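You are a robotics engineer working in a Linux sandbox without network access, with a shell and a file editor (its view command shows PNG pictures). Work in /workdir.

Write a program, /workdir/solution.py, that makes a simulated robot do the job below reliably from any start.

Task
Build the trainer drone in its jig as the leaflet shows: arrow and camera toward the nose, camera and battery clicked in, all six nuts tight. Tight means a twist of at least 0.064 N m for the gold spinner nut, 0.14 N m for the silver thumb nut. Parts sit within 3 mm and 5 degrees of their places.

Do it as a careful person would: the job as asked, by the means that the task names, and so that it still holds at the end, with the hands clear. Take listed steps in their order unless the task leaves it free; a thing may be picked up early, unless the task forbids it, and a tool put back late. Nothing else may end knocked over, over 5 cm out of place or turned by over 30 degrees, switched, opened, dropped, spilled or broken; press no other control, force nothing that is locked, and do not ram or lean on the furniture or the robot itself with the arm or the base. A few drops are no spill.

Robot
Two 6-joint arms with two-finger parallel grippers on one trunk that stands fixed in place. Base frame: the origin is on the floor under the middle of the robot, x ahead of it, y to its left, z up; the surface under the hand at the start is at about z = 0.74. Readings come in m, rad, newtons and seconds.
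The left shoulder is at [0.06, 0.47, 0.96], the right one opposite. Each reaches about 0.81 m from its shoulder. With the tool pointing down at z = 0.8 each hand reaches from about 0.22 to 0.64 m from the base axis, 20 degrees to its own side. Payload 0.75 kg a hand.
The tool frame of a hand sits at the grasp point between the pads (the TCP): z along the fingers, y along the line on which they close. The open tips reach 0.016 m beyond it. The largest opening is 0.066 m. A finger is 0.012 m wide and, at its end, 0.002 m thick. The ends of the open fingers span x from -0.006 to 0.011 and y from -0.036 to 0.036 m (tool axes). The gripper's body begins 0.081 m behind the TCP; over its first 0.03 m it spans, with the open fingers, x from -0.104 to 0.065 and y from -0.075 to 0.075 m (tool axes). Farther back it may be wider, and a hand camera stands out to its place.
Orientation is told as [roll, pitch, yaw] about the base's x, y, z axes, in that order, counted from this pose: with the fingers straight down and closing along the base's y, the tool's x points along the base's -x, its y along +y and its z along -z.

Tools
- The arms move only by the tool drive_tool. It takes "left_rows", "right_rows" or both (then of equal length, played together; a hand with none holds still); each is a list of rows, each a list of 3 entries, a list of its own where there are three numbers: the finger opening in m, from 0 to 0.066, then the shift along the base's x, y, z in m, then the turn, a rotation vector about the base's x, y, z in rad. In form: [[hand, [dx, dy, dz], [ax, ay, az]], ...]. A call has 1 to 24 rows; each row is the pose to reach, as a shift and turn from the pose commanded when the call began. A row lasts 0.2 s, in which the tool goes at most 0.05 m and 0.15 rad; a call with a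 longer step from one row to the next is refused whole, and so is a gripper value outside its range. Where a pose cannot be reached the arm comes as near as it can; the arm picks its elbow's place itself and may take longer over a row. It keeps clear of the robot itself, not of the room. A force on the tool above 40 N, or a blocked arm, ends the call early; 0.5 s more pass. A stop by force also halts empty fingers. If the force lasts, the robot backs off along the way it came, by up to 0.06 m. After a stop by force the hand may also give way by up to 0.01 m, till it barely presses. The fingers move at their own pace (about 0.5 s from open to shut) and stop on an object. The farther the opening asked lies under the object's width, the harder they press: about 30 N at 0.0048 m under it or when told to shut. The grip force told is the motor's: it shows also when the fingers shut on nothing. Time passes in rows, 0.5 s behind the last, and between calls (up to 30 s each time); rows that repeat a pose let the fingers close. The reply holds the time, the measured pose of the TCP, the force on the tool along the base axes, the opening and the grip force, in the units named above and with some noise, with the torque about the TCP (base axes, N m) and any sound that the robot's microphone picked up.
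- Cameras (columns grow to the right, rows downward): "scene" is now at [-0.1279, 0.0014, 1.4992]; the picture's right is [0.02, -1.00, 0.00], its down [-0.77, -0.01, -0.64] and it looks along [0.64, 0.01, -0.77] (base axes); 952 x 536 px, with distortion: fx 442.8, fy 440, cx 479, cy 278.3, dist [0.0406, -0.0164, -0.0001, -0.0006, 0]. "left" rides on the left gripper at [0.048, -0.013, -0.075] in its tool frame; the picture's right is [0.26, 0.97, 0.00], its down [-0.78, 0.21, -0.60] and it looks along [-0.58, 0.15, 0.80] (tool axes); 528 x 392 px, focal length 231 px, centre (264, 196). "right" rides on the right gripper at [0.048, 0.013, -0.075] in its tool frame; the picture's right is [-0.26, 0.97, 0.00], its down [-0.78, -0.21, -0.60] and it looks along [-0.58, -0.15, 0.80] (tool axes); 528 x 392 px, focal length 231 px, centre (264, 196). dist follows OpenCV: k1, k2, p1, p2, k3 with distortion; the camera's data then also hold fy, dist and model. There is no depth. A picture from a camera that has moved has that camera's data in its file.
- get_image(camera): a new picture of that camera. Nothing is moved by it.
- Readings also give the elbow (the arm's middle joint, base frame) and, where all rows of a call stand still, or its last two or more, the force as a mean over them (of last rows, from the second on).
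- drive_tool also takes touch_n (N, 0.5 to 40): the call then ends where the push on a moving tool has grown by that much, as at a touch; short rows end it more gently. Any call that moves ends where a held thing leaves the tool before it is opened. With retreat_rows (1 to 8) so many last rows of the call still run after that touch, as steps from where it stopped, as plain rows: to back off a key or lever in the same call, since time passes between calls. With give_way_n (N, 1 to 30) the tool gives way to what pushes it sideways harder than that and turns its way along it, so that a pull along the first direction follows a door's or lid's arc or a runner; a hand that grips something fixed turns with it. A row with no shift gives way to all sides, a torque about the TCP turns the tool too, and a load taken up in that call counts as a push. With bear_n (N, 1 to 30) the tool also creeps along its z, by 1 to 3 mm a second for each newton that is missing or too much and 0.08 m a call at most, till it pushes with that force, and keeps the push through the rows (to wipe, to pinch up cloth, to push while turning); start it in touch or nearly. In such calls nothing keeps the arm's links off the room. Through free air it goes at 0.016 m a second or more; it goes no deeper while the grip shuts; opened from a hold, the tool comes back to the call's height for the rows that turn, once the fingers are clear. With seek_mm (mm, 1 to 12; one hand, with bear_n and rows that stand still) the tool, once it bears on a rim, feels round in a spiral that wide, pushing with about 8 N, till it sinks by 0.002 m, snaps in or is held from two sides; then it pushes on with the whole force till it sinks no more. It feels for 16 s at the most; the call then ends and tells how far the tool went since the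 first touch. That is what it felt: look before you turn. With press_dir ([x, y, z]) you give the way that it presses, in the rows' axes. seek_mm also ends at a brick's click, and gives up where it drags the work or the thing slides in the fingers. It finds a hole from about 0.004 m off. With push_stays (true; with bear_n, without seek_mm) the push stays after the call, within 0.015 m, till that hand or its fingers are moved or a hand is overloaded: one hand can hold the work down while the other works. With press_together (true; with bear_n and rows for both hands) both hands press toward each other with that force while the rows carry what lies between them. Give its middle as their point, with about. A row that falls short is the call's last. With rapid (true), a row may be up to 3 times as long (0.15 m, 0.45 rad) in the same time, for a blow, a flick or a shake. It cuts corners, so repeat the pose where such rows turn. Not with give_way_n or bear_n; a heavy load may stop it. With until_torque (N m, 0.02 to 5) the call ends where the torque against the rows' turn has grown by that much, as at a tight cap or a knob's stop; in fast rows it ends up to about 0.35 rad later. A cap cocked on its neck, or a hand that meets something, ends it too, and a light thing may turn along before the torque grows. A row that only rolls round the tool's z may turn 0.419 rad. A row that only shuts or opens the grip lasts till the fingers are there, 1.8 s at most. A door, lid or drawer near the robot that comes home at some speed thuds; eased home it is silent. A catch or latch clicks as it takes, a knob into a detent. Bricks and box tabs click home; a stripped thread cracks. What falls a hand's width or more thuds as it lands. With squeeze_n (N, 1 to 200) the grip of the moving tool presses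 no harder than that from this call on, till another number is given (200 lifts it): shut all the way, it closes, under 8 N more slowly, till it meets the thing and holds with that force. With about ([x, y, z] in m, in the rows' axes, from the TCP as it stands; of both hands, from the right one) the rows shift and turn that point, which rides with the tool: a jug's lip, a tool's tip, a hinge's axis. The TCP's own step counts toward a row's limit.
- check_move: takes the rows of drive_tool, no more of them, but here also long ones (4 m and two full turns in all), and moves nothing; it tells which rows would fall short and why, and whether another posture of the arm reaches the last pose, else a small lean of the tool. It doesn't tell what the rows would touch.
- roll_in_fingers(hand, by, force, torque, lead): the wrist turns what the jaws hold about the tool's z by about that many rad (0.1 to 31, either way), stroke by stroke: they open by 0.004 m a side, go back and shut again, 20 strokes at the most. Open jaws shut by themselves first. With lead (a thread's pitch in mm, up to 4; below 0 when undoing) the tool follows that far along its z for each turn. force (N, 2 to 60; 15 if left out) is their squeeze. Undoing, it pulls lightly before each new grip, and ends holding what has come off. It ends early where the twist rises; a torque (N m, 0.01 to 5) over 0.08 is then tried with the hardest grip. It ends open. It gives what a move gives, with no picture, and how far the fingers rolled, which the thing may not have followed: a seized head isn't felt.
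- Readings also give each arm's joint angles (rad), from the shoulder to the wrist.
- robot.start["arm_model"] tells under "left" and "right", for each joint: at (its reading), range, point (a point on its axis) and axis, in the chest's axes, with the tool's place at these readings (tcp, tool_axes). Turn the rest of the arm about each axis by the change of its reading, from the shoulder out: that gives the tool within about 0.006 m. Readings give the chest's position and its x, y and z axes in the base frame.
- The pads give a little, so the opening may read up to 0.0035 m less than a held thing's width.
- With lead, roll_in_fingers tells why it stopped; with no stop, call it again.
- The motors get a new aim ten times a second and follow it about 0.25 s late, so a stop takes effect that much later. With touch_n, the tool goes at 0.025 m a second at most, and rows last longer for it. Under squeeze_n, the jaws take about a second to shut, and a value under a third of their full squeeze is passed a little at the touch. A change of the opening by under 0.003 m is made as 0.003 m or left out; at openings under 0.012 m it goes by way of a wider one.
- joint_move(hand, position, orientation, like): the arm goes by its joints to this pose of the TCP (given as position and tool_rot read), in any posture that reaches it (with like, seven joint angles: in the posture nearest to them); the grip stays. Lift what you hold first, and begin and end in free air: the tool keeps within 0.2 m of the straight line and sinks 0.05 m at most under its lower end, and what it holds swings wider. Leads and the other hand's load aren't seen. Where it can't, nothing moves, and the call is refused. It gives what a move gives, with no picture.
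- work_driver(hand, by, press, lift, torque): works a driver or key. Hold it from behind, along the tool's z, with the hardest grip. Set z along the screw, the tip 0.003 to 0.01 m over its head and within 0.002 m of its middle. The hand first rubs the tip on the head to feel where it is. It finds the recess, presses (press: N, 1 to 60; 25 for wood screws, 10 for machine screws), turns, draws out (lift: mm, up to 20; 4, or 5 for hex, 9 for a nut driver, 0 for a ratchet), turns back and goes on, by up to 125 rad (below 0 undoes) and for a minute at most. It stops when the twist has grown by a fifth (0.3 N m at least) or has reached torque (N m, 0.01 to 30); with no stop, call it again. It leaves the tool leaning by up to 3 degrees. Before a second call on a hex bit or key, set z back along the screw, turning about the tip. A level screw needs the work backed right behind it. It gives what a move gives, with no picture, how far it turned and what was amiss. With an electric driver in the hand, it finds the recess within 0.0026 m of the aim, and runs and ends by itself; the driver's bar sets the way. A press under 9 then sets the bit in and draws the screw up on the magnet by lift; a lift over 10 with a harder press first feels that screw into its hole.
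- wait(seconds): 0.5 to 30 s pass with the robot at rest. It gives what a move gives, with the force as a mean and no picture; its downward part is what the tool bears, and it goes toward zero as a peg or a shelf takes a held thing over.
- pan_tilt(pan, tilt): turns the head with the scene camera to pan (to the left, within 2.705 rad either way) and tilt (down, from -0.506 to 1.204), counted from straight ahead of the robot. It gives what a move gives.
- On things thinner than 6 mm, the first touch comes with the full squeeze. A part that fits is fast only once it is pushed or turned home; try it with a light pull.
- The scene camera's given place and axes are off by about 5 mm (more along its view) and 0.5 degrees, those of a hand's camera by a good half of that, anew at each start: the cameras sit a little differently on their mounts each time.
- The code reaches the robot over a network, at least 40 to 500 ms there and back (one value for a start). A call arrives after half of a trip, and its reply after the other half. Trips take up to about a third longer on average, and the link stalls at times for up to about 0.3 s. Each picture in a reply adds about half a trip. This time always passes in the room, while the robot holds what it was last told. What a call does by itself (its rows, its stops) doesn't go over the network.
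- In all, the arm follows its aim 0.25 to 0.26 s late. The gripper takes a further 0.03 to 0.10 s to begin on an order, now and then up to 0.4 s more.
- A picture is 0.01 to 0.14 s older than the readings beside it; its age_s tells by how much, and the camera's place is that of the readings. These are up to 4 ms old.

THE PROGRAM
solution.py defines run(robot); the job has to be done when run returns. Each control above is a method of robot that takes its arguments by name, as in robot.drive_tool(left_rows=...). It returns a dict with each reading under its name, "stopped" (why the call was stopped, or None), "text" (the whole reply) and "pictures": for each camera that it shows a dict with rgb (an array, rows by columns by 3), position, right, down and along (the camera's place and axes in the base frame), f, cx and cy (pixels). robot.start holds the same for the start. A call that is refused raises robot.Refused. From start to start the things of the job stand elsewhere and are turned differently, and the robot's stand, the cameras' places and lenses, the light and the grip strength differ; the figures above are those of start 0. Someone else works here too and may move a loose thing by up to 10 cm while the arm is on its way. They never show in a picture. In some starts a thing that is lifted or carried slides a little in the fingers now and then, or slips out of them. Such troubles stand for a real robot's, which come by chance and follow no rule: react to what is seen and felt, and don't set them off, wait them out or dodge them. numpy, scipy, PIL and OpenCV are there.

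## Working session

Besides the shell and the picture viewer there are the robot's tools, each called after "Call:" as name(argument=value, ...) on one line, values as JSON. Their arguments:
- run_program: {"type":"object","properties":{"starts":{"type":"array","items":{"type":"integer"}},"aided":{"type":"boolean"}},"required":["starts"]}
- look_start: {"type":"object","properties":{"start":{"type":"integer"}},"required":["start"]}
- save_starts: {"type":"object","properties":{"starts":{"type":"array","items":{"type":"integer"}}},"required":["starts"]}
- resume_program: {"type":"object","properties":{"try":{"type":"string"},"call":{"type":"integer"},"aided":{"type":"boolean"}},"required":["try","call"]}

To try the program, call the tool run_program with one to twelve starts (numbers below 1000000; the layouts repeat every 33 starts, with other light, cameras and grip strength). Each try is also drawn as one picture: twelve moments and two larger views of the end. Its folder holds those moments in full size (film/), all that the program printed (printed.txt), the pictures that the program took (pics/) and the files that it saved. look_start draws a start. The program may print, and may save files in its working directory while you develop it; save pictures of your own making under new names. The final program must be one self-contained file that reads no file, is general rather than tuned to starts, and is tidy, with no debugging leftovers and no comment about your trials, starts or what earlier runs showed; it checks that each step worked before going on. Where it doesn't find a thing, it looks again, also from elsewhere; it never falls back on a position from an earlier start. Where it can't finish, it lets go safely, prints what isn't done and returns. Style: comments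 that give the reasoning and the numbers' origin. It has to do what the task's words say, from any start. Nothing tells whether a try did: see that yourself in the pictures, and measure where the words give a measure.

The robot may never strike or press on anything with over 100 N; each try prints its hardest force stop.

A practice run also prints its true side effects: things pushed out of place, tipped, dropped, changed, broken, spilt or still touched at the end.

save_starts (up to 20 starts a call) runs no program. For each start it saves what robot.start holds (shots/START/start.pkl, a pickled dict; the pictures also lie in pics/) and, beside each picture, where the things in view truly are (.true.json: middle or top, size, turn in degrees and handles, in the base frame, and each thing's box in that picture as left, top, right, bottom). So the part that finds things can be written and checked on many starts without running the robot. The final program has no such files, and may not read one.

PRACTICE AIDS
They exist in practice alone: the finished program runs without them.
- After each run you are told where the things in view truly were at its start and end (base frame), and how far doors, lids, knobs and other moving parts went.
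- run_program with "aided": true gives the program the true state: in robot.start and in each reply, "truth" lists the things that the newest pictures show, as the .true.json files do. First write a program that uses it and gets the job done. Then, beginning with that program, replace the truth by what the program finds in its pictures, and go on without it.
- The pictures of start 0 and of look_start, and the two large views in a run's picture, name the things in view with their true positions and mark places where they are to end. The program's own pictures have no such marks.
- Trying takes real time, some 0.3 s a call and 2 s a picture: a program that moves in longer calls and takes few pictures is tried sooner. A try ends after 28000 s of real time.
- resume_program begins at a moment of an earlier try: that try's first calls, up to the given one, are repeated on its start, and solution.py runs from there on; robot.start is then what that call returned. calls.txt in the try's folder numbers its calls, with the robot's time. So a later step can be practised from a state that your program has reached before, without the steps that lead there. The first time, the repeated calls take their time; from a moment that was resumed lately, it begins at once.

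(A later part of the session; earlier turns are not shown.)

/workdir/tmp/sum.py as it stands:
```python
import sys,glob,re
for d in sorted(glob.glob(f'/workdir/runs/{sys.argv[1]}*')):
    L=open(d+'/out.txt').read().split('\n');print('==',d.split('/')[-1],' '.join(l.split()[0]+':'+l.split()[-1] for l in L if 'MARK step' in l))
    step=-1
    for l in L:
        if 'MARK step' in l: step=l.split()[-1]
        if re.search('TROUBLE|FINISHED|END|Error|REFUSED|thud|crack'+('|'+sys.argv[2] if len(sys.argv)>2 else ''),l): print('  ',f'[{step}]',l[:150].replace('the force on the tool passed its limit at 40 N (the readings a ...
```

Call:
run_program(starts=[133,134,135,136,137,138,139,140,141,142,143,144], aided=true)

```text
start 133: the program ran to its end; ended at 6259 s after 2412 calls; force stops 1, the hardest at 40 N; side effects: none; picture: runs/049_start133/film.png
truly, at the start (base frame, m): bottom plate middle [0.621, 0.098, 0.767], turned 166.0 degrees; red motor arm middle [0.341, -0.112, 0.76], turned 0.0 degrees; red motor arm middle [0.311, -0.165, 0.76], turned 4.0 degrees; grey motor arm middle [0.29, -0.249, 0.76], turned -1.0 degrees; grey motor arm middle [0.438, -0.407, 0.76], turned -73.0 degrees; clamp plate middle [0.526, -0.166, 0.765], turned -86.0 degrees; autopilot board middle [0.276, 0.024, 0.748], turned -179.0 degrees; battery plate middle [0.572, -0.277, 0.753], turned -117.0 degrees; white propeller middle [0.404, 0.477, 0.764], turned 0.0 degrees; blue propeller middle [0.536, 0.479, 0.764], turned 0.0 degrees; white propeller middle [0.396, 0.364, 0.75], turned 16.0 degrees; blue propeller middle [0.536, 0.343, 0.764], turned 0.0 degrees; yellow camera middle [0.41, 0.234, 0.751], turned -64.0 degrees; silver thumb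 nut middle [0.399, 0.528, 0.746], turned -5.0 degrees; silver thumb nut middle [0.424, 0.29, 0.746], turned 68.0 degrees; trainer battery middle [0.582, -0.062, 0.756], turned 116.0 degrees
truly, at the end (base frame, m): bottom plate middle [0.443, 0.1, 0.791], turned -90.0 degrees; red motor arm middle [0.403, 0.153, 0.787], turned 134.0 degrees; red motor arm middle [0.402, 0.048, 0.787], turned -136.0 degrees; grey motor arm middle [0.508, 0.153, 0.787], turned 44.0 degrees; grey motor arm middle [0.508, 0.047, 0.787], turned -46.0 degrees; clamp plate middle [0.455, 0.1, 0.787], turned -90.0 degrees; battery plate middle [0.455, 0.1, 0.808], turned -90.0 degrees; white propeller middle [0.365, 0.203, 0.796], turned 109.0 degrees; blue propeller middle [0.357, 0.025, 0.796], turned 125.0 degrees; white propeller middle [0.527, 0.014, 0.796], turned 175.0 degrees; blue propeller middle [0.529, 0.191, 0.796], turned 160.0 degrees; yellow camera middle [0.377, 0.1, 0.781], turned -90.0 degrees; silver thumb nut middle [0.403, 0.1, 0.812], turned -92.0 degrees; silver thumb nut middle [0.507, 0.1, 0.812], turned -133.0 degrees; trainer battery middle [0.455, 0.1, 0.822], turned -90.0 degrees; gold spinner nut middle [0.543, 0.187, 0.809], turned 56.0 degrees

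start 134: the program ran to its end; ended at 6234 s after 2174 calls; force stops 4, the hardest at 40 N; side effects: none; picture: runs/049_start134/film.png
truly, at the start (base frame, m): bottom plate middle [0.617, -0.247, 0.774], turned 126.0 degrees; red motor arm middle [0.395, -0.292, 0.76], turned -7.0 degrees; red motor arm middle [0.344, -0.364, 0.76], turned -6.0 degrees; grey motor arm middle [0.388, -0.446, 0.76], turned 1.0 degrees; grey motor arm middle [0.474, -0.611, 0.76], turned -6.0 degrees; clamp plate middle [0.642, -0.407, 0.761], turned -91.0 degrees; autopilot board middle [0.339, 0.197, 0.748], turned 117.0 degrees; battery plate middle [0.555, -0.492, 0.755], turned -93.0 degrees; white propeller middle [0.454, 0.277, 0.764], turned 0.0 degrees; blue propeller middle [0.586, 0.279, 0.764], turned 0.0 degrees; white propeller middle [0.454, 0.141, 0.764], turned 0.0 degrees; blue propeller middle [0.586, 0.143, 0.764], turned 0.0 degrees; yellow camera middle [0.265, -0.084, 0.751], turned 161.0 degrees; silver thumb nut middle [0.384, 0.048, 0.746], turned -142.0 degrees; silver thumb nut middle [0.535, 0.058, 0.746], turned -137.0 degrees; trainer battery middle [0.355, -0.038, 0.756], turned 11.0 degrees
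truly, at the end (base frame, m): bottom plate middle [0.493, -0.099, 0.791], turned -90.0 degrees; red motor arm middle [0.452, -0.047, 0.787], turned 135.0 degrees; red motor arm middle [0.452, -0.153, 0.787], turned -134.0 degrees; grey motor arm middle [0.558, -0.047, 0.787], turned 44.0 degrees; grey motor arm middle [0.557, -0.152, 0.787], turned -45.0 degrees; clamp plate middle [0.505, -0.099, 0.787], turned -90.0 degrees; autopilot board middle [0.505, -0.099, 0.783], turned -90.0 degrees; battery plate middle [0.505, -0.099, 0.808], turned 90.0 degrees; white propeller middle [0.408, -0.001, 0.796], turned 133.0 degrees; blue propeller middle [0.409, -0.199, 0.796], turned -133.0 degrees; white propeller middle [0.597, -0.201, 0.796], turned -67.0 degrees; blue propeller middle [0.607, -0.019, 0.796], turned -25.0 degrees; yellow camera middle [0.427, -0.099, 0.781], turned -90.0 degrees; silver thumb nut middle [0.453, -0.099, 0.812], turned 69.0 degrees; silver thumb nut middle [0.557, -0.099, 0.812], turned -1.0 degrees; trainer battery middle [0.505, -0.099, 0.822], turned -90.0 degrees

start 135: the program ran to its end; ended at 5986 s after 2085 calls; force stops 1, the hardest at 40 N; side effects: none; picture: runs/049_start135/film.png
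truly, at the start (base frame, m): bottom plate middle [0.612, -0.178, 0.776], turned 140.0 degrees; red motor arm middle [0.389, -0.21, 0.76], turned -4.0 degrees; red motor arm middle [0.357, -0.281, 0.76], turned -1.0 degrees; grey motor arm middle [0.414, -0.35, 0.76], turned -10.0 degrees; grey motor arm middle [0.304, -0.402, 0.76], turned 90.0 degrees; clamp plate middle [0.56, -0.308, 0.765], turned -90.0 degrees; autopilot board middle [0.352, 0.386, 0.748], turned -30.0 degrees; battery plate middle [0.566, -0.411, 0.755], turned -91.0 degrees; white propeller middle [0.453, 0.377, 0.764], turned 0.0 degrees; blue propeller middle [0.585, 0.379, 0.764], turned 0.0 degrees; white propeller middle [0.443, 0.233, 0.767], turned -8.0 degrees; blue propeller middle [0.586, 0.243, 0.764], turned 0.0 degrees; yellow camera middle [0.487, -0.15, 0.751], turned 83.0 degrees; silver thumb nut middle [0.42, 0.427, 0.746], turned -41.0 degrees; silver thumb nut middle [0.311, 0.325, 0.746], turned -23.0 degrees; trainer battery middle [0.336, -0.149, 0.756], turned -101.0 degrees
truly, at the end (base frame, m): bottom plate middle [0.493, 0.001, 0.791], turned -90.0 degrees; red motor arm middle [0.451, 0.053, 0.787], turned 136.0 degrees; red motor arm middle [0.452, -0.052, 0.787], turned -135.0 degrees; grey motor arm middle [0.557, 0.053, 0.787], turned 45.0 degrees; grey motor arm middle [0.557, -0.053, 0.787], turned -46.0 degrees; clamp plate middle [0.505, 0.001, 0.787], turned -90.0 degrees; autopilot board middle [0.504, 0.001, 0.783], turned -90.0 degrees; battery plate middle [0.505, 0.001, 0.808], turned -90.0 degrees; white propeller middle [0.58, -0.079, 0.796], turned 143.0 degrees; blue propeller middle [0.403, -0.094, 0.796], turned -156.0 degrees; white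 propeller middle [0.415, 0.102, 0.796], turned 99.0 degrees; blue propeller middle [0.599, 0.074, 0.796], turned -67.0 degrees; yellow camera middle [0.426, 0.001, 0.781], turned -90.0 degrees; silver thumb nut middle [0.453, 0.001, 0.812], turned 150.0 degrees; silver thumb nut middle [0.557, 0.001, 0.812], turned 109.0 degrees; trainer battery middle [0.505, 0.001, 0.822], turned 90.0 degrees

start 136: the program ran to its end; ended at 8626 s after 3570 calls; force stops 0; side effects: none; picture: runs/049_start136/film.png
truly, at the start (base frame, m): bottom plate middle [0.524, -0.202, 0.776], turned -170.0 degrees; red motor arm middle [0.365, -0.234, 0.76], turned -7.0 degrees; red motor arm middle [0.361, -0.355, 0.76], turned 140.0 degrees; grey motor arm middle [0.398, -0.516, 0.76], turned 78.0 degrees; grey motor arm middle [0.557, -0.548, 0.76], turned -1.0 degrees; clamp plate middle [0.735, -0.284, 0.755], turned -20.0 degrees; autopilot board middle [0.375, 0.109, 0.748], turned 72.0 degrees; battery plate middle [0.569, -0.393, 0.755], turned -80.0 degrees; white propeller middle [0.454, 0.327, 0.764], turned 0.0 degrees; blue propeller middle [0.586, 0.329, 0.764], turned 0.0 degrees; white propeller middle [0.454, 0.191, 0.764], turned 0.0 degrees; blue propeller middle [0.573, 0.202, 0.765], turned 6.0 degrees; yellow camera middle [0.534, 0.093, 0.751], turned -71.0 degrees; silver thumb nut middle [0.29, 0.246, 0.746], turned 7.0 degrees; silver thumb nut middle [0.306, -0.01, 0.746], turned 144.0 degrees; trainer battery middle [0.342, -0.107, 0.756], turned -173.0 degrees
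truly, at the end (base frame, m): bottom plate middle [0.493, -0.05, 0.791], turned -90.0 degrees; red motor arm middle [0.451, 0.001, 0.788], turned 137.0 degrees; red motor arm middle [0.452, -0.102, 0.788], turned -136.0 degrees; grey motor arm middle [0.558, 0.003, 0.788], turned 45.0 degrees; grey motor arm middle [0.557, -0.104, 0.788], turned -46.0 degrees; clamp plate middle [0.505, -0.05, 0.789], turned 90.0 degrees; battery plate middle [0.505, -0.05, 0.81], turned 90.0 degrees; white propeller middle [0.324, -0.013, 0.744], turned 86.0 degrees; blue propeller middle [0.514, 0.137, 0.744], turned 31.0 degrees; white propeller middle [0.311, 0.163, 0.744], turned 90.0 degrees; blue propeller middle [0.392, 0.206, 0.744], turned 76.0 degrees; yellow camera middle [0.427, -0.05, 0.781], turned -90.0 degrees; silver thumb nut middle [0.453, -0.05, 0.812], turned -57.0 degrees; trainer battery middle [0.342, -0.107, 0.756], turned -173.0 degrees; gold spinner nut middle [0.32, 0.387, 0.747], turned -149.0 degrees; gold spinner nut middle [0.348, 0.003, 0.747], turned 92.0 degrees

start 137: the program ran to its end; ended at 6001 s after 2096 calls; force stops 0; side effects: none; picture: runs/049_start137/film.png
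truly, at the start (base frame, m): bottom plate middle [0.605, -0.159, 0.773], turned 133.0 degrees; red motor arm middle [0.298, -0.185, 0.76], turned -7.0 degrees; red motor arm middle [0.326, -0.269, 0.76], turned -27.0 degrees; grey motor arm middle [0.353, -0.396, 0.76], turned 10.0 degrees; grey motor arm middle [0.475, -0.514, 0.76], turned -4.0 degrees; clamp plate middle [0.496, -0.315, 0.765], turned -88.0 degrees; autopilot board middle [0.303, -0.001, 0.748], turned -134.0 degrees; battery plate middle [0.509, -0.392, 0.755], turned -87.0 degrees; white propeller middle [0.404, 0.377, 0.764], turned 0.0 degrees; blue propeller middle [0.536, 0.379, 0.764], turned 0.0 degrees; white propeller middle [0.393, 0.225, 0.75], turned 2.0 degrees; blue propeller middle [0.536, 0.243, 0.764], turned 0.0 degrees; yellow camera middle [0.27, 0.083, 0.751], turned -167.0 degrees; silver thumb nut middle [0.301, 0.433, 0.746], turned 77.0 degrees; silver thumb nut middle [0.28, 0.244, 0.746], turned -71.0 degrees; trainer battery middle [0.432, -0.187, 0.756], turned 175.0 degrees
truly, at the end (base frame, m): bottom plate middle [0.443, 0.0, 0.791], turned -90.0 degrees; red motor arm middle [0.402, 0.052, 0.787], turned 136.0 degrees; red motor arm middle [0.402, -0.052, 0.787], turned -136.0 degrees; grey motor arm middle [0.507, 0.054, 0.788], turned 46.0 degrees; grey motor arm middle [0.508, -0.054, 0.788], turned -46.0 degrees; clamp plate middle [0.455, 0.0, 0.787], turned 90.0 degrees; autopilot board middle [0.455, 0.0, 0.783], turned -90.0 degrees; battery plate middle [0.455, 0.0, 0.808], turned 90.0 degrees; white propeller middle [0.373, 0.072, 0.796], turned -61.0 degrees; blue propeller middle [0.357, -0.075, 0.796], turned 128.0 degrees; white propeller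 middle [0.527, -0.092, 0.796], turned -165.0 degrees; blue propeller middle [0.556, 0.086, 0.796], turned -16.0 degrees; yellow camera middle [0.377, 0.0, 0.781], turned -91.0 degrees; silver thumb nut middle [0.403, 0.0, 0.812], turned -102.0 degrees; silver thumb nut middle [0.507, 0.0, 0.813], turned -159.0 degrees; trainer battery middle [0.455, 0.0, 0.822], turned 90.0 degrees

start 138: the program ran to its end; ended at 6886 s after 2914 calls; force stops 1, the hardest at 40 N; side effects: none; picture: runs/049_start138/film.png
truly, at the start (base frame, m): bottom plate middle [0.608, -0.128, 0.773], turned 73.0 degrees; red motor arm middle [0.417, -0.21, 0.76], turned -2.0 degrees; red motor arm middle [0.435, -0.272, 0.76], turned -7.0 degrees; grey motor arm middle [0.455, -0.44, 0.76], turned 59.0 degrees; grey motor arm middle [0.362, -0.465, 0.76], turned 78.0 degrees; clamp plate middle [0.594, -0.297, 0.765], turned -87.0 degrees; autopilot board middle [0.397, -0.141, 0.748], turned -58.0 degrees; battery plate middle [0.748, -0.263, 0.745], turned -114.0 degrees; white propeller middle [0.503, 0.377, 0.764], turned 0.0 degrees; blue propeller middle [0.635, 0.379, 0.764], turned 0.0 degrees; white propeller middle [0.471, 0.212, 0.744], turned 3.0 degrees; blue propeller middle [0.636, 0.243, 0.764], turned 0.0 degrees; yellow camera middle [0.35, 0.01, 0.751], turned -17.0 degrees; silver thumb nut middle [0.427, 0.467, 0.746], turned 179.0 degrees; silver thumb nut middle [0.454, 0.123, 0.746], turned -2.0 degrees; trainer battery middle [0.389, -0.071, 0.756], turned 86.0 degrees
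truly, at the end (base frame, m): bottom plate middle [0.543, 0.0, 0.791], turned -90.0 degrees; red motor arm middle [0.501, 0.051, 0.787], turned 138.0 degrees; red motor arm middle [0.503, -0.054, 0.787], turned -133.0 degrees; grey motor arm middle [0.608, 0.052, 0.787], turned 45.0 degrees; grey motor arm middle [0.608, -0.052, 0.788], turned -43.0 degrees; clamp plate middle [0.555, -0.001, 0.787], turned -90.0 degrees; autopilot board middle [0.555, 0.0, 0.783], turned -90.0 degrees; battery plate middle [0.554, 0.0, 0.808], turned -90.0 degrees; white propeller middle [0.454, 0.094, 0.796], turned 137.0 degrees; blue propeller middle [0.656, 0.081, 0.796], turned -29.0 degrees; white propeller middle [0.631, -0.081, 0.796], turned 163.0 degrees; blue propeller middle [0.564, 0.113, 0.751], turned 153.0 degrees; yellow camera middle [0.476, 0.0, 0.781], turned -90.0 degrees; silver thumb nut middle [0.503, 0.0, 0.812], turned -166.0 degrees; silver thumb nut middle [0.607, 0.0, 0.812], turned 58.0 degrees; trainer battery middle [0.554, 0.0, 0.822], turned 90.0 degrees

start 139: the program ran to its end; ended at 3088 s after 1237 calls; force stops 0; side effects: none; picture: runs/049_start139/film.png
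truly, at the start (base frame, m): bottom plate middle [0.529, -0.284, 0.774], turned 53.0 degrees; red motor arm middle [0.35, -0.336, 0.76], turned 18.0 degrees; red motor arm middle [0.347, -0.425, 0.76], turned 2.0 degrees; grey motor arm middle [0.399, -0.603, 0.76], turned -32.0 degrees; grey motor arm middle [0.368, -0.503, 0.76], turned -179.0 degrees; clamp plate middle [0.714, -0.393, 0.755], turned 45.0 degrees; autopilot board middle [0.613, -0.008, 0.748], turned -19.0 degrees; battery plate middle [0.555, -0.508, 0.755], turned -76.0 degrees; white propeller middle [0.454, 0.227, 0.764], turned 0.0 degrees; blue propeller middle [0.586, 0.229, 0.764], turned 0.0 degrees; white propeller middle [0.454, 0.091, 0.764], turned 0.0 degrees; blue propeller middle [0.586, 0.093, 0.764], turned 0.0 degrees; yellow camera middle [0.532, -0.009, 0.751], turned 51.0 degrees; silver thumb nut middle [0.292, -0.016, 0.746], turned 27.0 degrees; silver thumb nut middle [0.331, -0.1, 0.746], turned -122.0 degrees; trainer battery middle [0.325, -0.229, 0.756], turned -25.0 degrees
truly, at the end (base frame, m): bottom plate middle [0.493, -0.149, 0.791], turned -90.0 degrees; red motor arm middle [0.453, -0.097, 0.788], turned 135.0 degrees; red motor arm middle [0.453, -0.203, 0.788], turned -134.0 degrees; grey motor arm middle [0.557, -0.203, 0.787], turned -47.0 degrees; grey motor arm middle [0.559, -0.098, 0.787], turned 43.0 degrees; clamp plate middle [0.506, -0.149, 0.787], turned 90.0 degrees; autopilot board middle [0.506, -0.149, 0.783], turned -90.0 degrees; battery plate middle [0.506, -0.149, 0.808], turned -90.0 degrees; white propeller middle [0.429, -0.052, 0.796], turned 44.0 degrees; blue propeller middle [0.417, -0.223, 0.796], turned 92.0 degrees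; white propeller middle [0.594, -0.253, 0.796], turned -76.0 degrees; blue propeller middle [0.609, -0.06, 0.796], turned 13.0 degrees; yellow camera middle [0.427, -0.15, 0.781], turned -90.0 degrees; silver thumb nut middle [0.453, -0.149, 0.812], turned 112.0 degrees; trainer battery middle [0.506, -0.149, 0.822], turned 90.0 degrees; gold spinner nut middle [0.34, 0.109, 0.747], turned 8.0 degrees

start 140: the program ran to its end; ended at 6257 s after 2188 calls; force stops 0; side effects: none; picture: runs/049_start140/film.png
truly, at the start (base frame, m): bottom plate middle [0.637, -0.175, 0.774], turned 97.0 degrees; red motor arm middle [0.38, -0.138, 0.76], turned -38.0 degrees; red motor arm middle [0.4, -0.239, 0.76], turned -1.0 degrees; grey motor arm middle [0.41, -0.494, 0.76], turned 10.0 degrees; grey motor arm middle [0.381, -0.319, 0.76], turned -21.0 degrees; clamp plate middle [0.545, -0.31, 0.765], turned -94.0 degrees; autopilot board middle [0.667, -0.093, 0.748], turned 84.0 degrees; battery plate middle [0.56, -0.387, 0.755], turned -95.0 degrees; white propeller middle [0.454, 0.377, 0.764], turned 0.0 degrees; blue propeller middle [0.586, 0.379, 0.764], turned 0.0 degrees; white propeller middle [0.444, 0.256, 0.75], turned 8.0 degrees; blue propeller middle [0.586, 0.243, 0.764], turned 0.0 degrees; yellow camera middle [0.335, 0.107, 0.751], turned -11.0 degrees; silver thumb nut middle [0.487, 0.473, 0.746], turned 20.0 degrees; silver thumb nut middle [0.36, 0.256, 0.746], turned -155.0 degrees; trainer battery middle [0.325, -0.008, 0.756], turned -33.0 degrees
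truly, at the end (base frame, m): bottom plate middle [0.493, 0.001, 0.791], turned -90.0 degrees; red motor arm middle [0.451, 0.052, 0.787], turned 136.0 degrees; red motor arm middle [0.451, -0.053, 0.787], turned -135.0 degrees; grey motor arm middle [0.557, -0.053, 0.787], turned -47.0 degrees; grey motor arm middle [0.557, 0.053, 0.787], turned 45.0 degrees; clamp plate middle [0.504, 0.0, 0.787], turned -90.0 degrees; autopilot board middle [0.504, 0.0, 0.783], turned -90.0 degrees; battery plate middle [0.504, 0.0, 0.808], turned -90.0 degrees; white propeller middle [0.424, 0.098, 0.796], turned 58.0 degrees; blue propeller middle [0.418, -0.073, 0.796], turned 80.0 degrees; white propeller middle [0.599, -0.101, 0.796], turned -51.0 degrees; blue propeller middle [0.595, 0.103, 0.796], turned 75.0 degrees; yellow camera middle [0.426, 0.0, 0.781], turned -90.0 degrees; silver thumb nut middle [0.453, 0.001, 0.812], turned 141.0 degrees; silver thumb nut middle [0.557, 0.001, 0.812], turned 173.0 degrees; trainer battery middle [0.504, 0.0, 0.822], turned 90.0 degrees

start 141: the program ran to its end; ended at 5573 s after 2058 calls; force stops 0; side effects: none; picture: runs/049_start141/film.png
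truly, at the start (base frame, m): bottom plate middle [0.562, -0.163, 0.773], turned -89.0 degrees; red motor arm middle [0.312, 0.162, 0.76], turned 84.0 degrees; red motor arm middle [0.309, -0.235, 0.76], turned 21.0 degrees; grey motor arm middle [0.348, -0.336, 0.76], turned 6.0 degrees; grey motor arm middle [0.412, -0.501, 0.76], turned -130.0 degrees; clamp plate middle [0.504, -0.282, 0.765], turned 134.0 degrees; autopilot board middle [0.312, 0.004, 0.748], turned 68.0 degrees; battery plate middle [0.529, -0.381, 0.755], turned -88.0 degrees; white propeller middle [0.404, 0.377, 0.764], turned 0.0 degrees; blue propeller middle [0.536, 0.379, 0.764], turned 0.0 degrees; white propeller middle [0.404, 0.241, 0.764], turned 0.0 degrees; blue propeller middle [0.536, 0.243, 0.764], turned 0.0 degrees; yellow camera middle [0.538, 0.13, 0.751], turned -40.0 degrees; silver thumb nut middle [0.422, 0.5, 0.746], turned 15.0 degrees; silver thumb nut middle [0.434, -0.165, 0.746], turned -56.0 degrees; trainer battery middle [0.286, -0.142, 0.756], turned -26.0 degrees
truly, at the end (base frame, m): bottom plate middle [0.443, 0.0, 0.791], turned -90.0 degrees; red motor arm middle [0.402, 0.052, 0.787], turned 136.0 degrees; red motor arm middle [0.402, -0.053, 0.787], turned -135.0 degrees; grey motor arm middle [0.508, 0.054, 0.787], turned 46.0 degrees; grey motor arm middle [0.508, -0.053, 0.788], turned -46.0 degrees; clamp plate middle [0.455, 0.0, 0.787], turned -90.0 degrees; autopilot board middle [0.455, 0.0, 0.783], turned -89.0 degrees; battery plate middle [0.455, 0.0, 0.808], turned 90.0 degrees; white propeller middle [0.368, 0.101, 0.796], turned 88.0 degrees; blue propeller middle [0.356, -0.097, 0.796], turned -143.0 degrees; white propeller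 middle [0.552, -0.1, 0.796], turned -49.0 degrees; blue propeller middle [0.552, 0.1, 0.796], turned 46.0 degrees; yellow camera middle [0.377, 0.0, 0.781], turned -90.0 degrees; silver thumb nut middle [0.403, 0.0, 0.812], turned 24.0 degrees; silver thumb nut middle [0.507, 0.0, 0.812], turned -130.0 degrees; trainer battery middle [0.455, 0.0, 0.822], turned 90.0 degrees

start 142: the program ran to its end; ended at 6080 s after 2182 calls; force stops 0; side effects: none; picture: runs/049_start142/film.png
truly, at the start (base frame, m): bottom plate middle [0.592, -0.166, 0.775], turned -107.0 degrees; red motor arm middle [0.36, -0.199, 0.76], turned 4.0 degrees; red motor arm middle [0.386, -0.267, 0.76], turned -14.0 degrees; grey motor arm middle [0.403, -0.373, 0.76], turned -7.0 degrees; grey motor arm middle [0.475, -0.52, 0.76], turned 163.0 degrees; clamp plate middle [0.573, -0.299, 0.765], turned 71.0 degrees; autopilot board middle [0.336, 0.299, 0.748], turned 136.0 degrees; battery plate middle [0.566, -0.435, 0.754], turned -83.0 degrees; white propeller middle [0.454, 0.377, 0.764], turned 0.0 degrees; blue propeller middle [0.586, 0.379, 0.764], turned 0.0 degrees; white propeller middle [0.474, 0.245, 0.75], turned 8.0 degrees; blue propeller middle [0.6, 0.247, 0.75], turned 11.0 degrees; yellow camera middle [0.3, 0.156, 0.751], turned 97.0 degrees; silver thumb nut middle [0.514, 0.145, 0.746], turned 120.0 degrees; silver thumb nut middle [0.689, 0.203, 0.746], turned -160.0 degrees; trainer battery middle [0.361, -0.079, 0.756], turned -171.0 degrees
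truly, at the end (base frame, m): bottom plate middle [0.493, 0.001, 0.791], turned -90.0 degrees; red motor arm middle [0.452, 0.053, 0.787], turned 135.0 degrees; red motor arm middle [0.452, -0.052, 0.787], turned -135.0 degrees; grey motor arm middle [0.559, 0.052, 0.787], turned 43.0 degrees; grey motor arm middle [0.556, -0.053, 0.787], turned -47.0 degrees; clamp plate middle [0.504, 0.0, 0.787], turned 90.0 degrees; autopilot board middle [0.504, 0.0, 0.783], turned -90.0 degrees; battery plate middle [0.504, 0.0, 0.808], turned -90.0 degrees; white propeller middle [0.431, 0.083, 0.796], turned -13.0 degrees; blue propeller middle [0.405, -0.095, 0.796], turned -154.0 degrees; white propeller middle [0.597, -0.076, 0.796], turned 63.0 degrees; blue propeller middle [0.601, 0.073, 0.796], turned -67.0 degrees; yellow camera middle [0.426, 0.001, 0.781], turned -90.0 degrees; silver thumb nut middle [0.557, 0.001, 0.812], turned 154.0 degrees; silver thumb nut middle [0.453, 0.001, 0.812], turned -31.0 degrees; trainer battery middle [0.504, 0.0, 0.822], turned -90.0 degrees

start 143: the program ran to its end; ended at 6386 s after 2428 calls; force stops 10, the hardest at 40 N; side effects: none; picture: runs/049_start143/film.png
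truly, at the start (base frame, m): bottom plate middle [0.608, -0.233, 0.776], turned -4.0 degrees; red motor arm middle [0.416, -0.181, 0.76], turned 173.0 degrees; red motor arm middle [0.408, -0.329, 0.76], turned 3.0 degrees; grey motor arm middle [0.451, -0.4, 0.76], turned -19.0 degrees; grey motor arm middle [0.484, -0.56, 0.76], turned -30.0 degrees; clamp plate middle [0.781, -0.345, 0.755], turned 74.0 degrees; autopilot board middle [0.504, 0.13, 0.748], turned 179.0 degrees; battery plate middle [0.6, -0.439, 0.755], turned -106.0 degrees; white propeller middle [0.504, 0.327, 0.764], turned 0.0 degrees; blue propeller middle [0.636, 0.329, 0.764], turned 0.0 degrees; white propeller middle [0.499, 0.174, 0.749], turned 3.0 degrees; blue propeller middle [0.636, 0.193, 0.764], turned 0.0 degrees; yellow camera middle [0.41, -0.245, 0.751], turned 13.0 degrees; silver thumb nut middle [0.42, 0.24, 0.746], turned 87.0 degrees; silver thumb nut middle [0.421, 0.335, 0.746], turned -28.0 degrees; trainer battery middle [0.363, -0.071, 0.756], turned 19.0 degrees
truly, at the end (base frame, m): bottom plate middle [0.543, -0.05, 0.791], turned -90.0 degrees; red motor arm middle [0.503, 0.003, 0.787], turned 134.0 degrees; red motor arm middle [0.503, -0.103, 0.787], turned -134.0 degrees; grey motor arm middle [0.608, 0.002, 0.787], turned 44.0 degrees; grey motor arm middle [0.608, -0.103, 0.788], turned -45.0 degrees; clamp plate middle [0.554, -0.05, 0.787], turned 90.0 degrees; autopilot board middle [0.554, -0.05, 0.783], turned -90.0 degrees; battery plate middle [0.554, -0.05, 0.808], turned -90.0 degrees; white propeller middle [0.457, 0.029, 0.796], turned -137.0 degrees; blue propeller middle [0.465, -0.124, 0.796], turned 96.0 degrees; white propeller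 middle [0.651, -0.126, 0.796], turned 57.0 degrees; blue propeller middle [0.649, 0.023, 0.796], turned -70.0 degrees; yellow camera middle [0.476, -0.05, 0.781], turned -90.0 degrees; silver thumb nut middle [0.607, -0.05, 0.812], turned 69.0 degrees; silver thumb nut middle [0.503, -0.05, 0.812], turned 149.0 degrees; trainer battery middle [0.554, -0.05, 0.822], turned -90.0 degrees

start 144: the program ran to its end; ended at 8323 s after 3724 calls; force stops 0; side effects: none; picture: runs/049_start144/film.png
truly, at the start (base frame, m): bottom plate middle [0.409, -0.304, 0.767], turned 87.0 degrees; red motor arm middle [0.543, -0.582, 0.76], turned 25.0 degrees; red motor arm middle [0.387, -0.376, 0.76], turned -1.0 degrees; grey motor arm middle [0.347, -0.432, 0.76], turned 0.0 degrees; grey motor arm middle [0.388, -0.529, 0.76], turned -13.0 degrees; clamp plate middle [0.634, -0.179, 0.762], turned 24.0 degrees; autopilot board middle [0.469, 0.056, 0.748], turned 45.0 degrees; battery plate middle [0.667, -0.414, 0.745], turned -86.0 degrees; white propeller middle [0.454, 0.277, 0.764], turned 0.0 degrees; blue propeller middle [0.586, 0.279, 0.764], turned 0.0 degrees; white propeller middle [0.472, 0.143, 0.75], turned -1.0 degrees; blue propeller middle [0.586, 0.143, 0.764], turned 0.0 degrees; yellow camera middle [0.372, -0.029, 0.751], turned -71.0 degrees; silver thumb nut middle [0.527, 0.03, 0.746], turned -83.0 degrees; silver thumb nut middle [0.564, 0.367, 0.746], turned 63.0 degrees; trainer battery middle [0.334, -0.164, 0.756], turned -91.0 degrees
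truly, at the end (base frame, m): bottom plate middle [0.493, -0.1, 0.791], turned -90.0 degrees; red motor arm middle [0.453, -0.153, 0.787], turned -134.0 degrees; red motor arm middle [0.452, -0.047, 0.787], turned 134.0 degrees; grey motor arm middle [0.558, -0.048, 0.787], turned 44.0 degrees; grey motor arm middle [0.557, -0.153, 0.787], turned -45.0 degrees; clamp plate middle [0.504, -0.1, 0.787], turned -90.0 degrees; autopilot board middle [0.504, -0.1, 0.783], turned -90.0 degrees; battery plate middle [0.505, -0.1, 0.808], turned -90.0 degrees; white propeller middle [0.421, 0.002, 0.796], turned 78.0 degrees; blue propeller middle [0.345, 0.056, 0.744], turned -96.0 degrees; white propeller middle [0.597, -0.174, 0.796], turned 73.0 degrees; blue propeller middle [0.6, -0.001, 0.796], turned 59.0 degrees; yellow camera middle [0.426, -0.1, 0.781], turned -90.0 degrees; silver thumb nut middle [0.453, -0.1, 0.812], turned -87.0 degrees; trainer battery middle [0.505, -0.1, 0.822], turned 90.0 degrees; gold spinner nut middle [0.363, 0.134, 0.747], turned 57.0 degrees
```

```bash
cd /workdir; python tmp/sum.py 049 | cut -c1-260 | head -150; wc -l dev/*.py
```

```text
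== 049_start133 105:0 137:1 186:2 218:3 259:4 291:5 322:6 394:7 425:8 722:9 861:10 1239:11 1307:12 1351:13 1399:14 1471:15 1509:16 1690:17 1888:18 2196:19
   [8]  497 TROUBLE the battery plate does not go in 
   [8]  551 TROUBLE the battery plate does not go in 
   [8]  607 TROUBLE the battery plate does not go in 
   [8]  661 TROUBLE the battery plate does not go in 
   [10]  939 TROUBLE the thumb nut does not go in 
   [18] 2004 TROUBLE the spinner nut does not go in 
   [19] 2389 TROUBLE the left hand was stopped: stopped in row 5 (left hand): 40N the 
   [19] 2412 FINISHED []
   [19] 2412 END rss 335 cpu 283.18 clock 6259.40 wall 3631.17
== 049_start134 107:0 136:1 184:2 213:3 241:4 270:5 299:6 343:7 396:8 423:9 518:10 836:11 862:12 903:13 967:14 1024:15 1085:16 1391:17 1706:18 1874:19
   [19] 2029 TROUBLE the left hand was stopped: stopped in row 4 (left hand): 40N the 
   [19] 2055 TROUBLE the left hand was stopped: stopped in row 4 (left hand): 40N the 
   [19] 2076 TROUBLE the left hand was stopped: stopped in row 4 (left hand): 40N the 
   [19] 2104 TROUBLE the right hand was stopped: stopped in row 5 (right hand): 40N th
   [19] 2174 FINISHED []
   [19] 2174 END rss 307 cpu 225.30 clock 6234.30 wall 3618.87
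== 049_start135 105:0 139:1 189:2 220:3 248:4 278:5 308:6 372:7 415:8 467:9 571:10 923:11 953:12 993:13 1032:14 1144:15 1206:16 1378:17 1608:18 1797:19
   [10]  579 TROUBLE no hand gets at the thumb nut 
   [14] 1053 TROUBLE the fingers missed the white propeller 
   [14] 1072 TROUBLE the fingers missed the white propeller 
   [14] 1101 TROUBLE the white propeller has turned in the fingers 
   [19] 2007 TROUBLE the right hand was stopped: stopped in row 5 (right hand): 40N th
   [19] 2085 FINISHED []
   [19] 2085 END rss 333 cpu 244.51 clock 5985.40 wall 3433.42
== 049_start136 105:0 138:1 197:2 230:3 259:4 286:5 325:6 392:7 446:8 479:9 553:10
   [9]  535 TROUBLE the thumb nut gives way 
   [9]  550 TROUBLE the thumb nut gives way 
   [10]  768 TROUBLE the thumb nut is not where it should be 
   [10]  857 TROUBLE the thumb nut is not where it should be 
   [10] 1197 TROUBLE the thumb nut is nowhere to be seen 
   [10] 1433 TROUBLE the thumb nut is nowhere to be seen 
   [10] 1536 TROUBLE the thumb nut is not where it should be 
   [10] 1787 TROUBLE the thumb nut is nowhere to be seen 
   [10] 2009 TROUBLE the thumb nut is nowhere to be seen 
   [10] 2237 TROUBLE the thumb nut is nowhere to be seen 
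   [10] 2466 TROUBLE the thumb nut is nowhere to be seen 
   [10] 2689 TROUBLE the thumb nut is nowhere to be seen 
   [10] 2924 TROUBLE the thumb nut is nowhere to be seen 
   [10] 3165 TROUBLE the thumb nut is nowhere to be seen 
   [10] 3331 TROUBLE the thumb nut is not where it should be 
   [10] 3570 TROUBLE the thumb nut is nowhere to be seen 
   [10] 3570 END rss 356 cpu 2141.44 clock 8625.60 wall 5207.03
== 049_start137 105:0 135:1 188:2 216:3 245:4 272:5 302:6 365:7 396:8 428:9 514:10 835:11 867:12 906:13 967:14 1003:15 1054:16 1419:17 1670:18 1821:19
   [9]  503 TROUBLE the right hand was stopped: stopped in row 6 (right hand): the held thing left the tool; the commanded pose is now the measured one 
   [16] 1150 TROUBLE the spinner nut does not go in 
   [19] 2025 TROUBLE the fingers do not get round the spinner nut 
   [19] 2096 FINISHED []
   [19] 2096 END rss 336 cpu 220.00 clock 6001.30 wall 3579.92
== 049_start138 105:0 152:1 204:2 234:3 261:4 289:5 318:6 363:7 393:8 444:9 576:10 940:11 964:12 1363:13 1428:14 1484:15
   [10]  650 TROUBLE the right hand was stopped: stopped in row 9 (right hand): 40N th
   [10]  802 TROUBLE the right hand was stopped: stopped in row 11 (right hand): the held thing left the tool; the commanded pose is now the measured one 
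   [10]  812 TROUBLE the right hand was stopped: stopped in row 4 (right hand): the held thing left the tool; the commanded pose is now the measured one 
   [10]  827 TROUBLE the right hand was stopped: stopped in row 13 (right hand): the held thing left the tool; the commanded pose is now the measured one 
   [10]  837 TROUBLE the right hand was stopped: stopped in row 13 (right hand): the held thing left the tool; the commanded pose is now the measured one 
   [10]  847 TROUBLE the right hand was stopped: stopped in row 4 (right hand): the held thing left the tool; the commanded pose is now the measured one 
   [10]  863 TROUBLE the right hand was stopped: stopped in row 5 (right hand): the held thing left the tool; the commanded pose is now the measured one 
   [10]  875 TROUBLE the right hand was stopped: stopped in row 8 (right hand): the held thing left the tool; the commanded pose is now the measured one 
   [10]  891 TROUBLE the thumb nut gives way 
   [10]  901 TROUBLE the right hand was stopped: stopped in row 4 (right hand): the held thing left the tool; the commanded pose is now the measured one 
   [12]  995 TROUBLE the left hand was stopped: stopped in row 10 (left hand): the held thing left the tool; the commanded pose is now the measured one 
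   [12] 1216 TROUBLE the blue propeller is nowhere to be seen 
   [12] 1247 TROUBLE the left hand was stopped: stopped in row 9 (left hand): the held thing left the tool; the commanded pose is now the measured one 
   [12] 1288 TROUBLE the fingers missed the blue propeller 
   [12] 1299 TROUBLE the blue propeller is not where it should be 
   [15] 1690 TROUBLE the blue propeller is nowhere to be seen 
   [15] 1894 TROUBLE the blue propeller is nowhere to be seen 
   [15] 2098 TROUBLE the blue propeller is nowhere to be seen 
   [15] 2302 TROUBLE the blue propeller is nowhere to be seen 
   [15] 2506 TROUBLE the blue propeller is nowhere to be seen 
   [15] 2710 TROUBLE the blue propeller is nowhere to be seen 
   [15] 2914 TROUBLE the blue propeller is nowhere to be seen 
   [15] 2914 END rss 364 cpu 667.48 clock 6885.40 wall 3485.37
== 049_start139 106:0 136:1 185:2 213:3 240:4 271:5 299:6 365:7 396:8 424:9 512:10 900:11 925:12 983:13 1050:14 1087:15 1148:16
   [16] 1211 TROUBLE no hand can turn the spinner nut 
   [16] 1213 TROUBLE no hand can turn the spinner nut 
   [16] 1215 TROUBLE no hand can turn the spinner nut 
   [16] 1217 TROUBLE no hand can turn the spinner nut 
   [16] 1219 TROUBLE no hand can turn the spinner nut 
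   [16] 1221 TROUBLE no hand can turn the spinner nut 
   [16] 1223 TROUBLE no hand can turn the spinner nut 
   [16] 1225 TROUBLE no hand can turn the spinner nut 
   [16] 1227 TROUBLE no hand can turn the spinner nut 
   [16] 1229 TROUBLE no hand can turn the spinner nut 
   [16] 1231 TROUBLE no hand can turn the spinner nut 
   [16] 1233 TROUBLE no hand can turn the spinner nut 
   [16] 1235 TROUBLE no hand can turn the spinner nut 
   [16] 1237 TROUBLE no hand can turn the spinner nut 
   [16] 1237 END rss 345 cpu 170.61 clock 3087.80 wall 1795.64
== 049_start140 105:0 154:1 180:2 232:3 282:4 312:5 340:6 386:7 417:8 467:9 565:10 1067:11 1092:12 1127:13 1188:14 1240:15 1283:16 1480:17 1684:18 1874:19
   [17] 1491 TROUBLE the spinner nut has moved 
   [19] 2188 FINISHED []
   [19] 2188 END rss 344 cpu 223.62 clock 6256.90 wall 3656.68
== 049_start141 105:0 132:1 200:2 252:3 279:4 310:5 372:6 434:7 470:8 499:9 583:10 942:11 970:12 1005:13 1065:14 1119:15 1159:16 1360:17 1598:18 1785:19
   [2]  232 TROUBLE the grey motor arm does not sit right 
   [2]  242 TROUBLE the grey motor arm does not sit right 
   [5]  340 TROUBLE the clamp plate does not sit right 
   [10]  712 TROUBLE the thumb nut gives way 
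   [10]  812 TROUBLE the right hand was stopped: stopped in row 13 (right hand): the held thing left the tool; the commanded pose is now the measured one 
   [10]  825 TROUBLE the right hand was stopped: stopped in row 13 (right hand): the held thing left the tool; the commanded pose is now the measured one 
   [10]  839 TROUBLE the right hand was stopped: stopped in row 12 (right hand): the held thing left the tool; the commanded pose is now the measured one 
   [10]  866 TROUBLE the right hand was stopped: stopped in row 13 (right hand): the held thing left the tool; the commanded pose is now the measured one 
   [10]  882 TROUBLE the right hand was stopped: stopped in row 13 (right hand): the held thing left the tool; the commanded pose is now the measured one 
   [10]  896 TROUBLE the right hand was stopped: stopped in row 13 (right hand): the held thing left the tool; the commanded pose is now the measured one 
   [19] 2058 FINISHED []
   [19] 2058 END rss 333 cpu 245.53 clock 5572.50 wall 3261.31
== 049_start142 105:0 134:1 186:2 218:3 246:4 275:5 303:6 351:7 383:8 418:9 534:10 851:11 880:12 913:13 976:14 1013:15 1055:16 1353:17 1646:18 1870:19
   [10]  727 TROUBLE the right hand was stopped: stopped in row 10 (right hand): the held thing left the tool; the commanded pose is now the measured one 
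   [10]  737 TROUBLE the right hand was stopped: stopped in row 10 (right hand): the held thing left the tool; the commanded pose is now the measured one 
   [10]  764 TROUBLE the right hand was stopped: stopped in row 5 (right hand): the held thing left the tool; the commanded pose is now the measured one 
   [10]  780 TROUBLE the right hand was stopped: stopped in row 14 (right hand): the held thing left the tool; the commanded pose is now the measured one 
   [10]  790 TROUBLE the right hand was stopped: stopped in row 14 (right hand): the held thing left the tool; the commanded pose is now the measured one 
   [16] 1151 TROUBLE the spinner nut does not go in 
   [17] 1547 TROUBLE the spinner nut is not down on its seat 
   [19] 2182 FINISHED []
   [19] 2182 END rss 338 cpu 250.16 clock 6080.20 wall 3641.55
== 049_start143 172:0 201:1 265:2 293:3 324:4 352:5 385:6 432:7 487:8 515:9 632:10 921:11 1104:12 1147:13 1212:14 1257:15 1390:16 1688:17 1888:18 2147:19
   [11]  971 TROUBLE the battery does not click in 
   [11] 1029 TROUBLE the battery does not click in 
   [11] 1049 TROUBLE the right hand was stopped: stopped in row 7 (right hand): the held thing left the tool; the commanded pose is now the measured one 
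   [15] 1286 TROUBLE the blue propeller cannot be brought there as it is held 
   [15] 1293 TROUBLE the left hand was stopped: stopped in row 13 (left hand): 40N the
   [15] 1327 TROUBLE the left hand was stopped: stopped in row 3 (left hand): the held thing left the tool; the commanded pose is now the measured one 
   [16] 1531 TROUBLE the left hand was stopped: stopped in row 4 (left hand): 40N the 
   [16] 1602 TROUBLE the left hand was stopped: stopped in row 5 (left hand): 40N the 
   [16] 1641 TROUBLE the left hand was stopped: stopped in row 5 (left hand): 40N the 
   [16] 1662 TROUBLE the left hand was stopped: stopped in row 5 (left hand): 40N the 
   [18] 2073 TROUBLE the fingers do not get round the spinner nut 
   [19] 2173 TROUBLE the left hand was stopped: stopped in row 5 (left hand): 40N the 
   [19] 2175 TROUBLE the left hand was stopped: stopped in row 5 (left hand): 40N the 
   [19] 2208 TROUBLE the left hand was stopped: stopped in row 4 (left hand): 40N the 
   [19] 2428 FINISHED []
   [19] 2428 END rss 356 cpu 283.65 clock 6385.70 wall 3791.88
== 049_start144 107:0 135:1 197:2 223:3 249:4 278:5 309:6 357:7 409:8 439:9 513:10 794:11 819:12 859:13 922:14 1009:15
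   [14]  973 TROUBLE the left hand was stopped: stopped in row 4 (left hand): the held thing left the tool; the commanded pose is now the measured one 
   [15] 1059 TROUBLE the right hand was stopped: stopped in row 17 (right hand): the held thing left the tool; the commanded pose is now the measured one 
   [15] 1272 TROUBLE the blue propeller is nowhere to be seen 
   [15] 1476 TROUBLE the blue propeller is nowhere to be seen 
   [15] 1685 TROUBLE the blue propeller is nowhere to be seen 
   [15] 1888 TROUBLE the blue propeller is nowhere to be seen 
   [15] 2092 TROUBLE the blue propeller is nowhere to be seen 
   [15] 2296 TROUBLE the blue propeller is nowhere to be seen 
   [15] 2500 TROUBLE the blue propeller is nowhere to be seen 
   [15] 2704 TROUBLE the blue propeller is nowhere to be seen 
   [15] 2908 TROUBLE the blue propeller is nowhere to be seen 
   [15] 3112 TROUBLE the blue propeller is nowhere to be seen 
   [15] 3316 TROUBLE the blue propeller is nowhere to be seen 
   [15] 3520 TROUBLE the blue propeller is nowhere to be seen 
   [15] 3724 TROUBLE the blue propeller is nowhere to be seen 
   [15] 3724 END rss 361 cpu 770.97 clock 8322.30 wall 3862.92
    56 dev/arm.py
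   231 dev/bench.py
   345 dev/build.py
   122 dev/calib.py
    62 dev/dbg.py
    53 dev/dlog.py
    45 dev/ex.py
   113 dev/find.py
   266 dev/fitter.py
    81 dev/geo.py
   229 dev/hand.py
    28 dev/kin.py
    62 dev/paints.py
   235 dev/parts.py
   335 dev/plan.py
    79 dev/pm.py
   232 dev/screw.py
    94 dev/shape.py
   190 dev/view.py
   314 dev/work.py
    60 dev/x1.py
    42 dev/x10.py
    14 dev/x11.py
    26 dev/x2.py
    33 dev/x3.py
    48 dev/x4.py
   100 dev/x5.py
    41 dev/x6.py
    81 dev/x7.py
    27 dev/x8.py
    45 dev/x9.py
  3689 total
```

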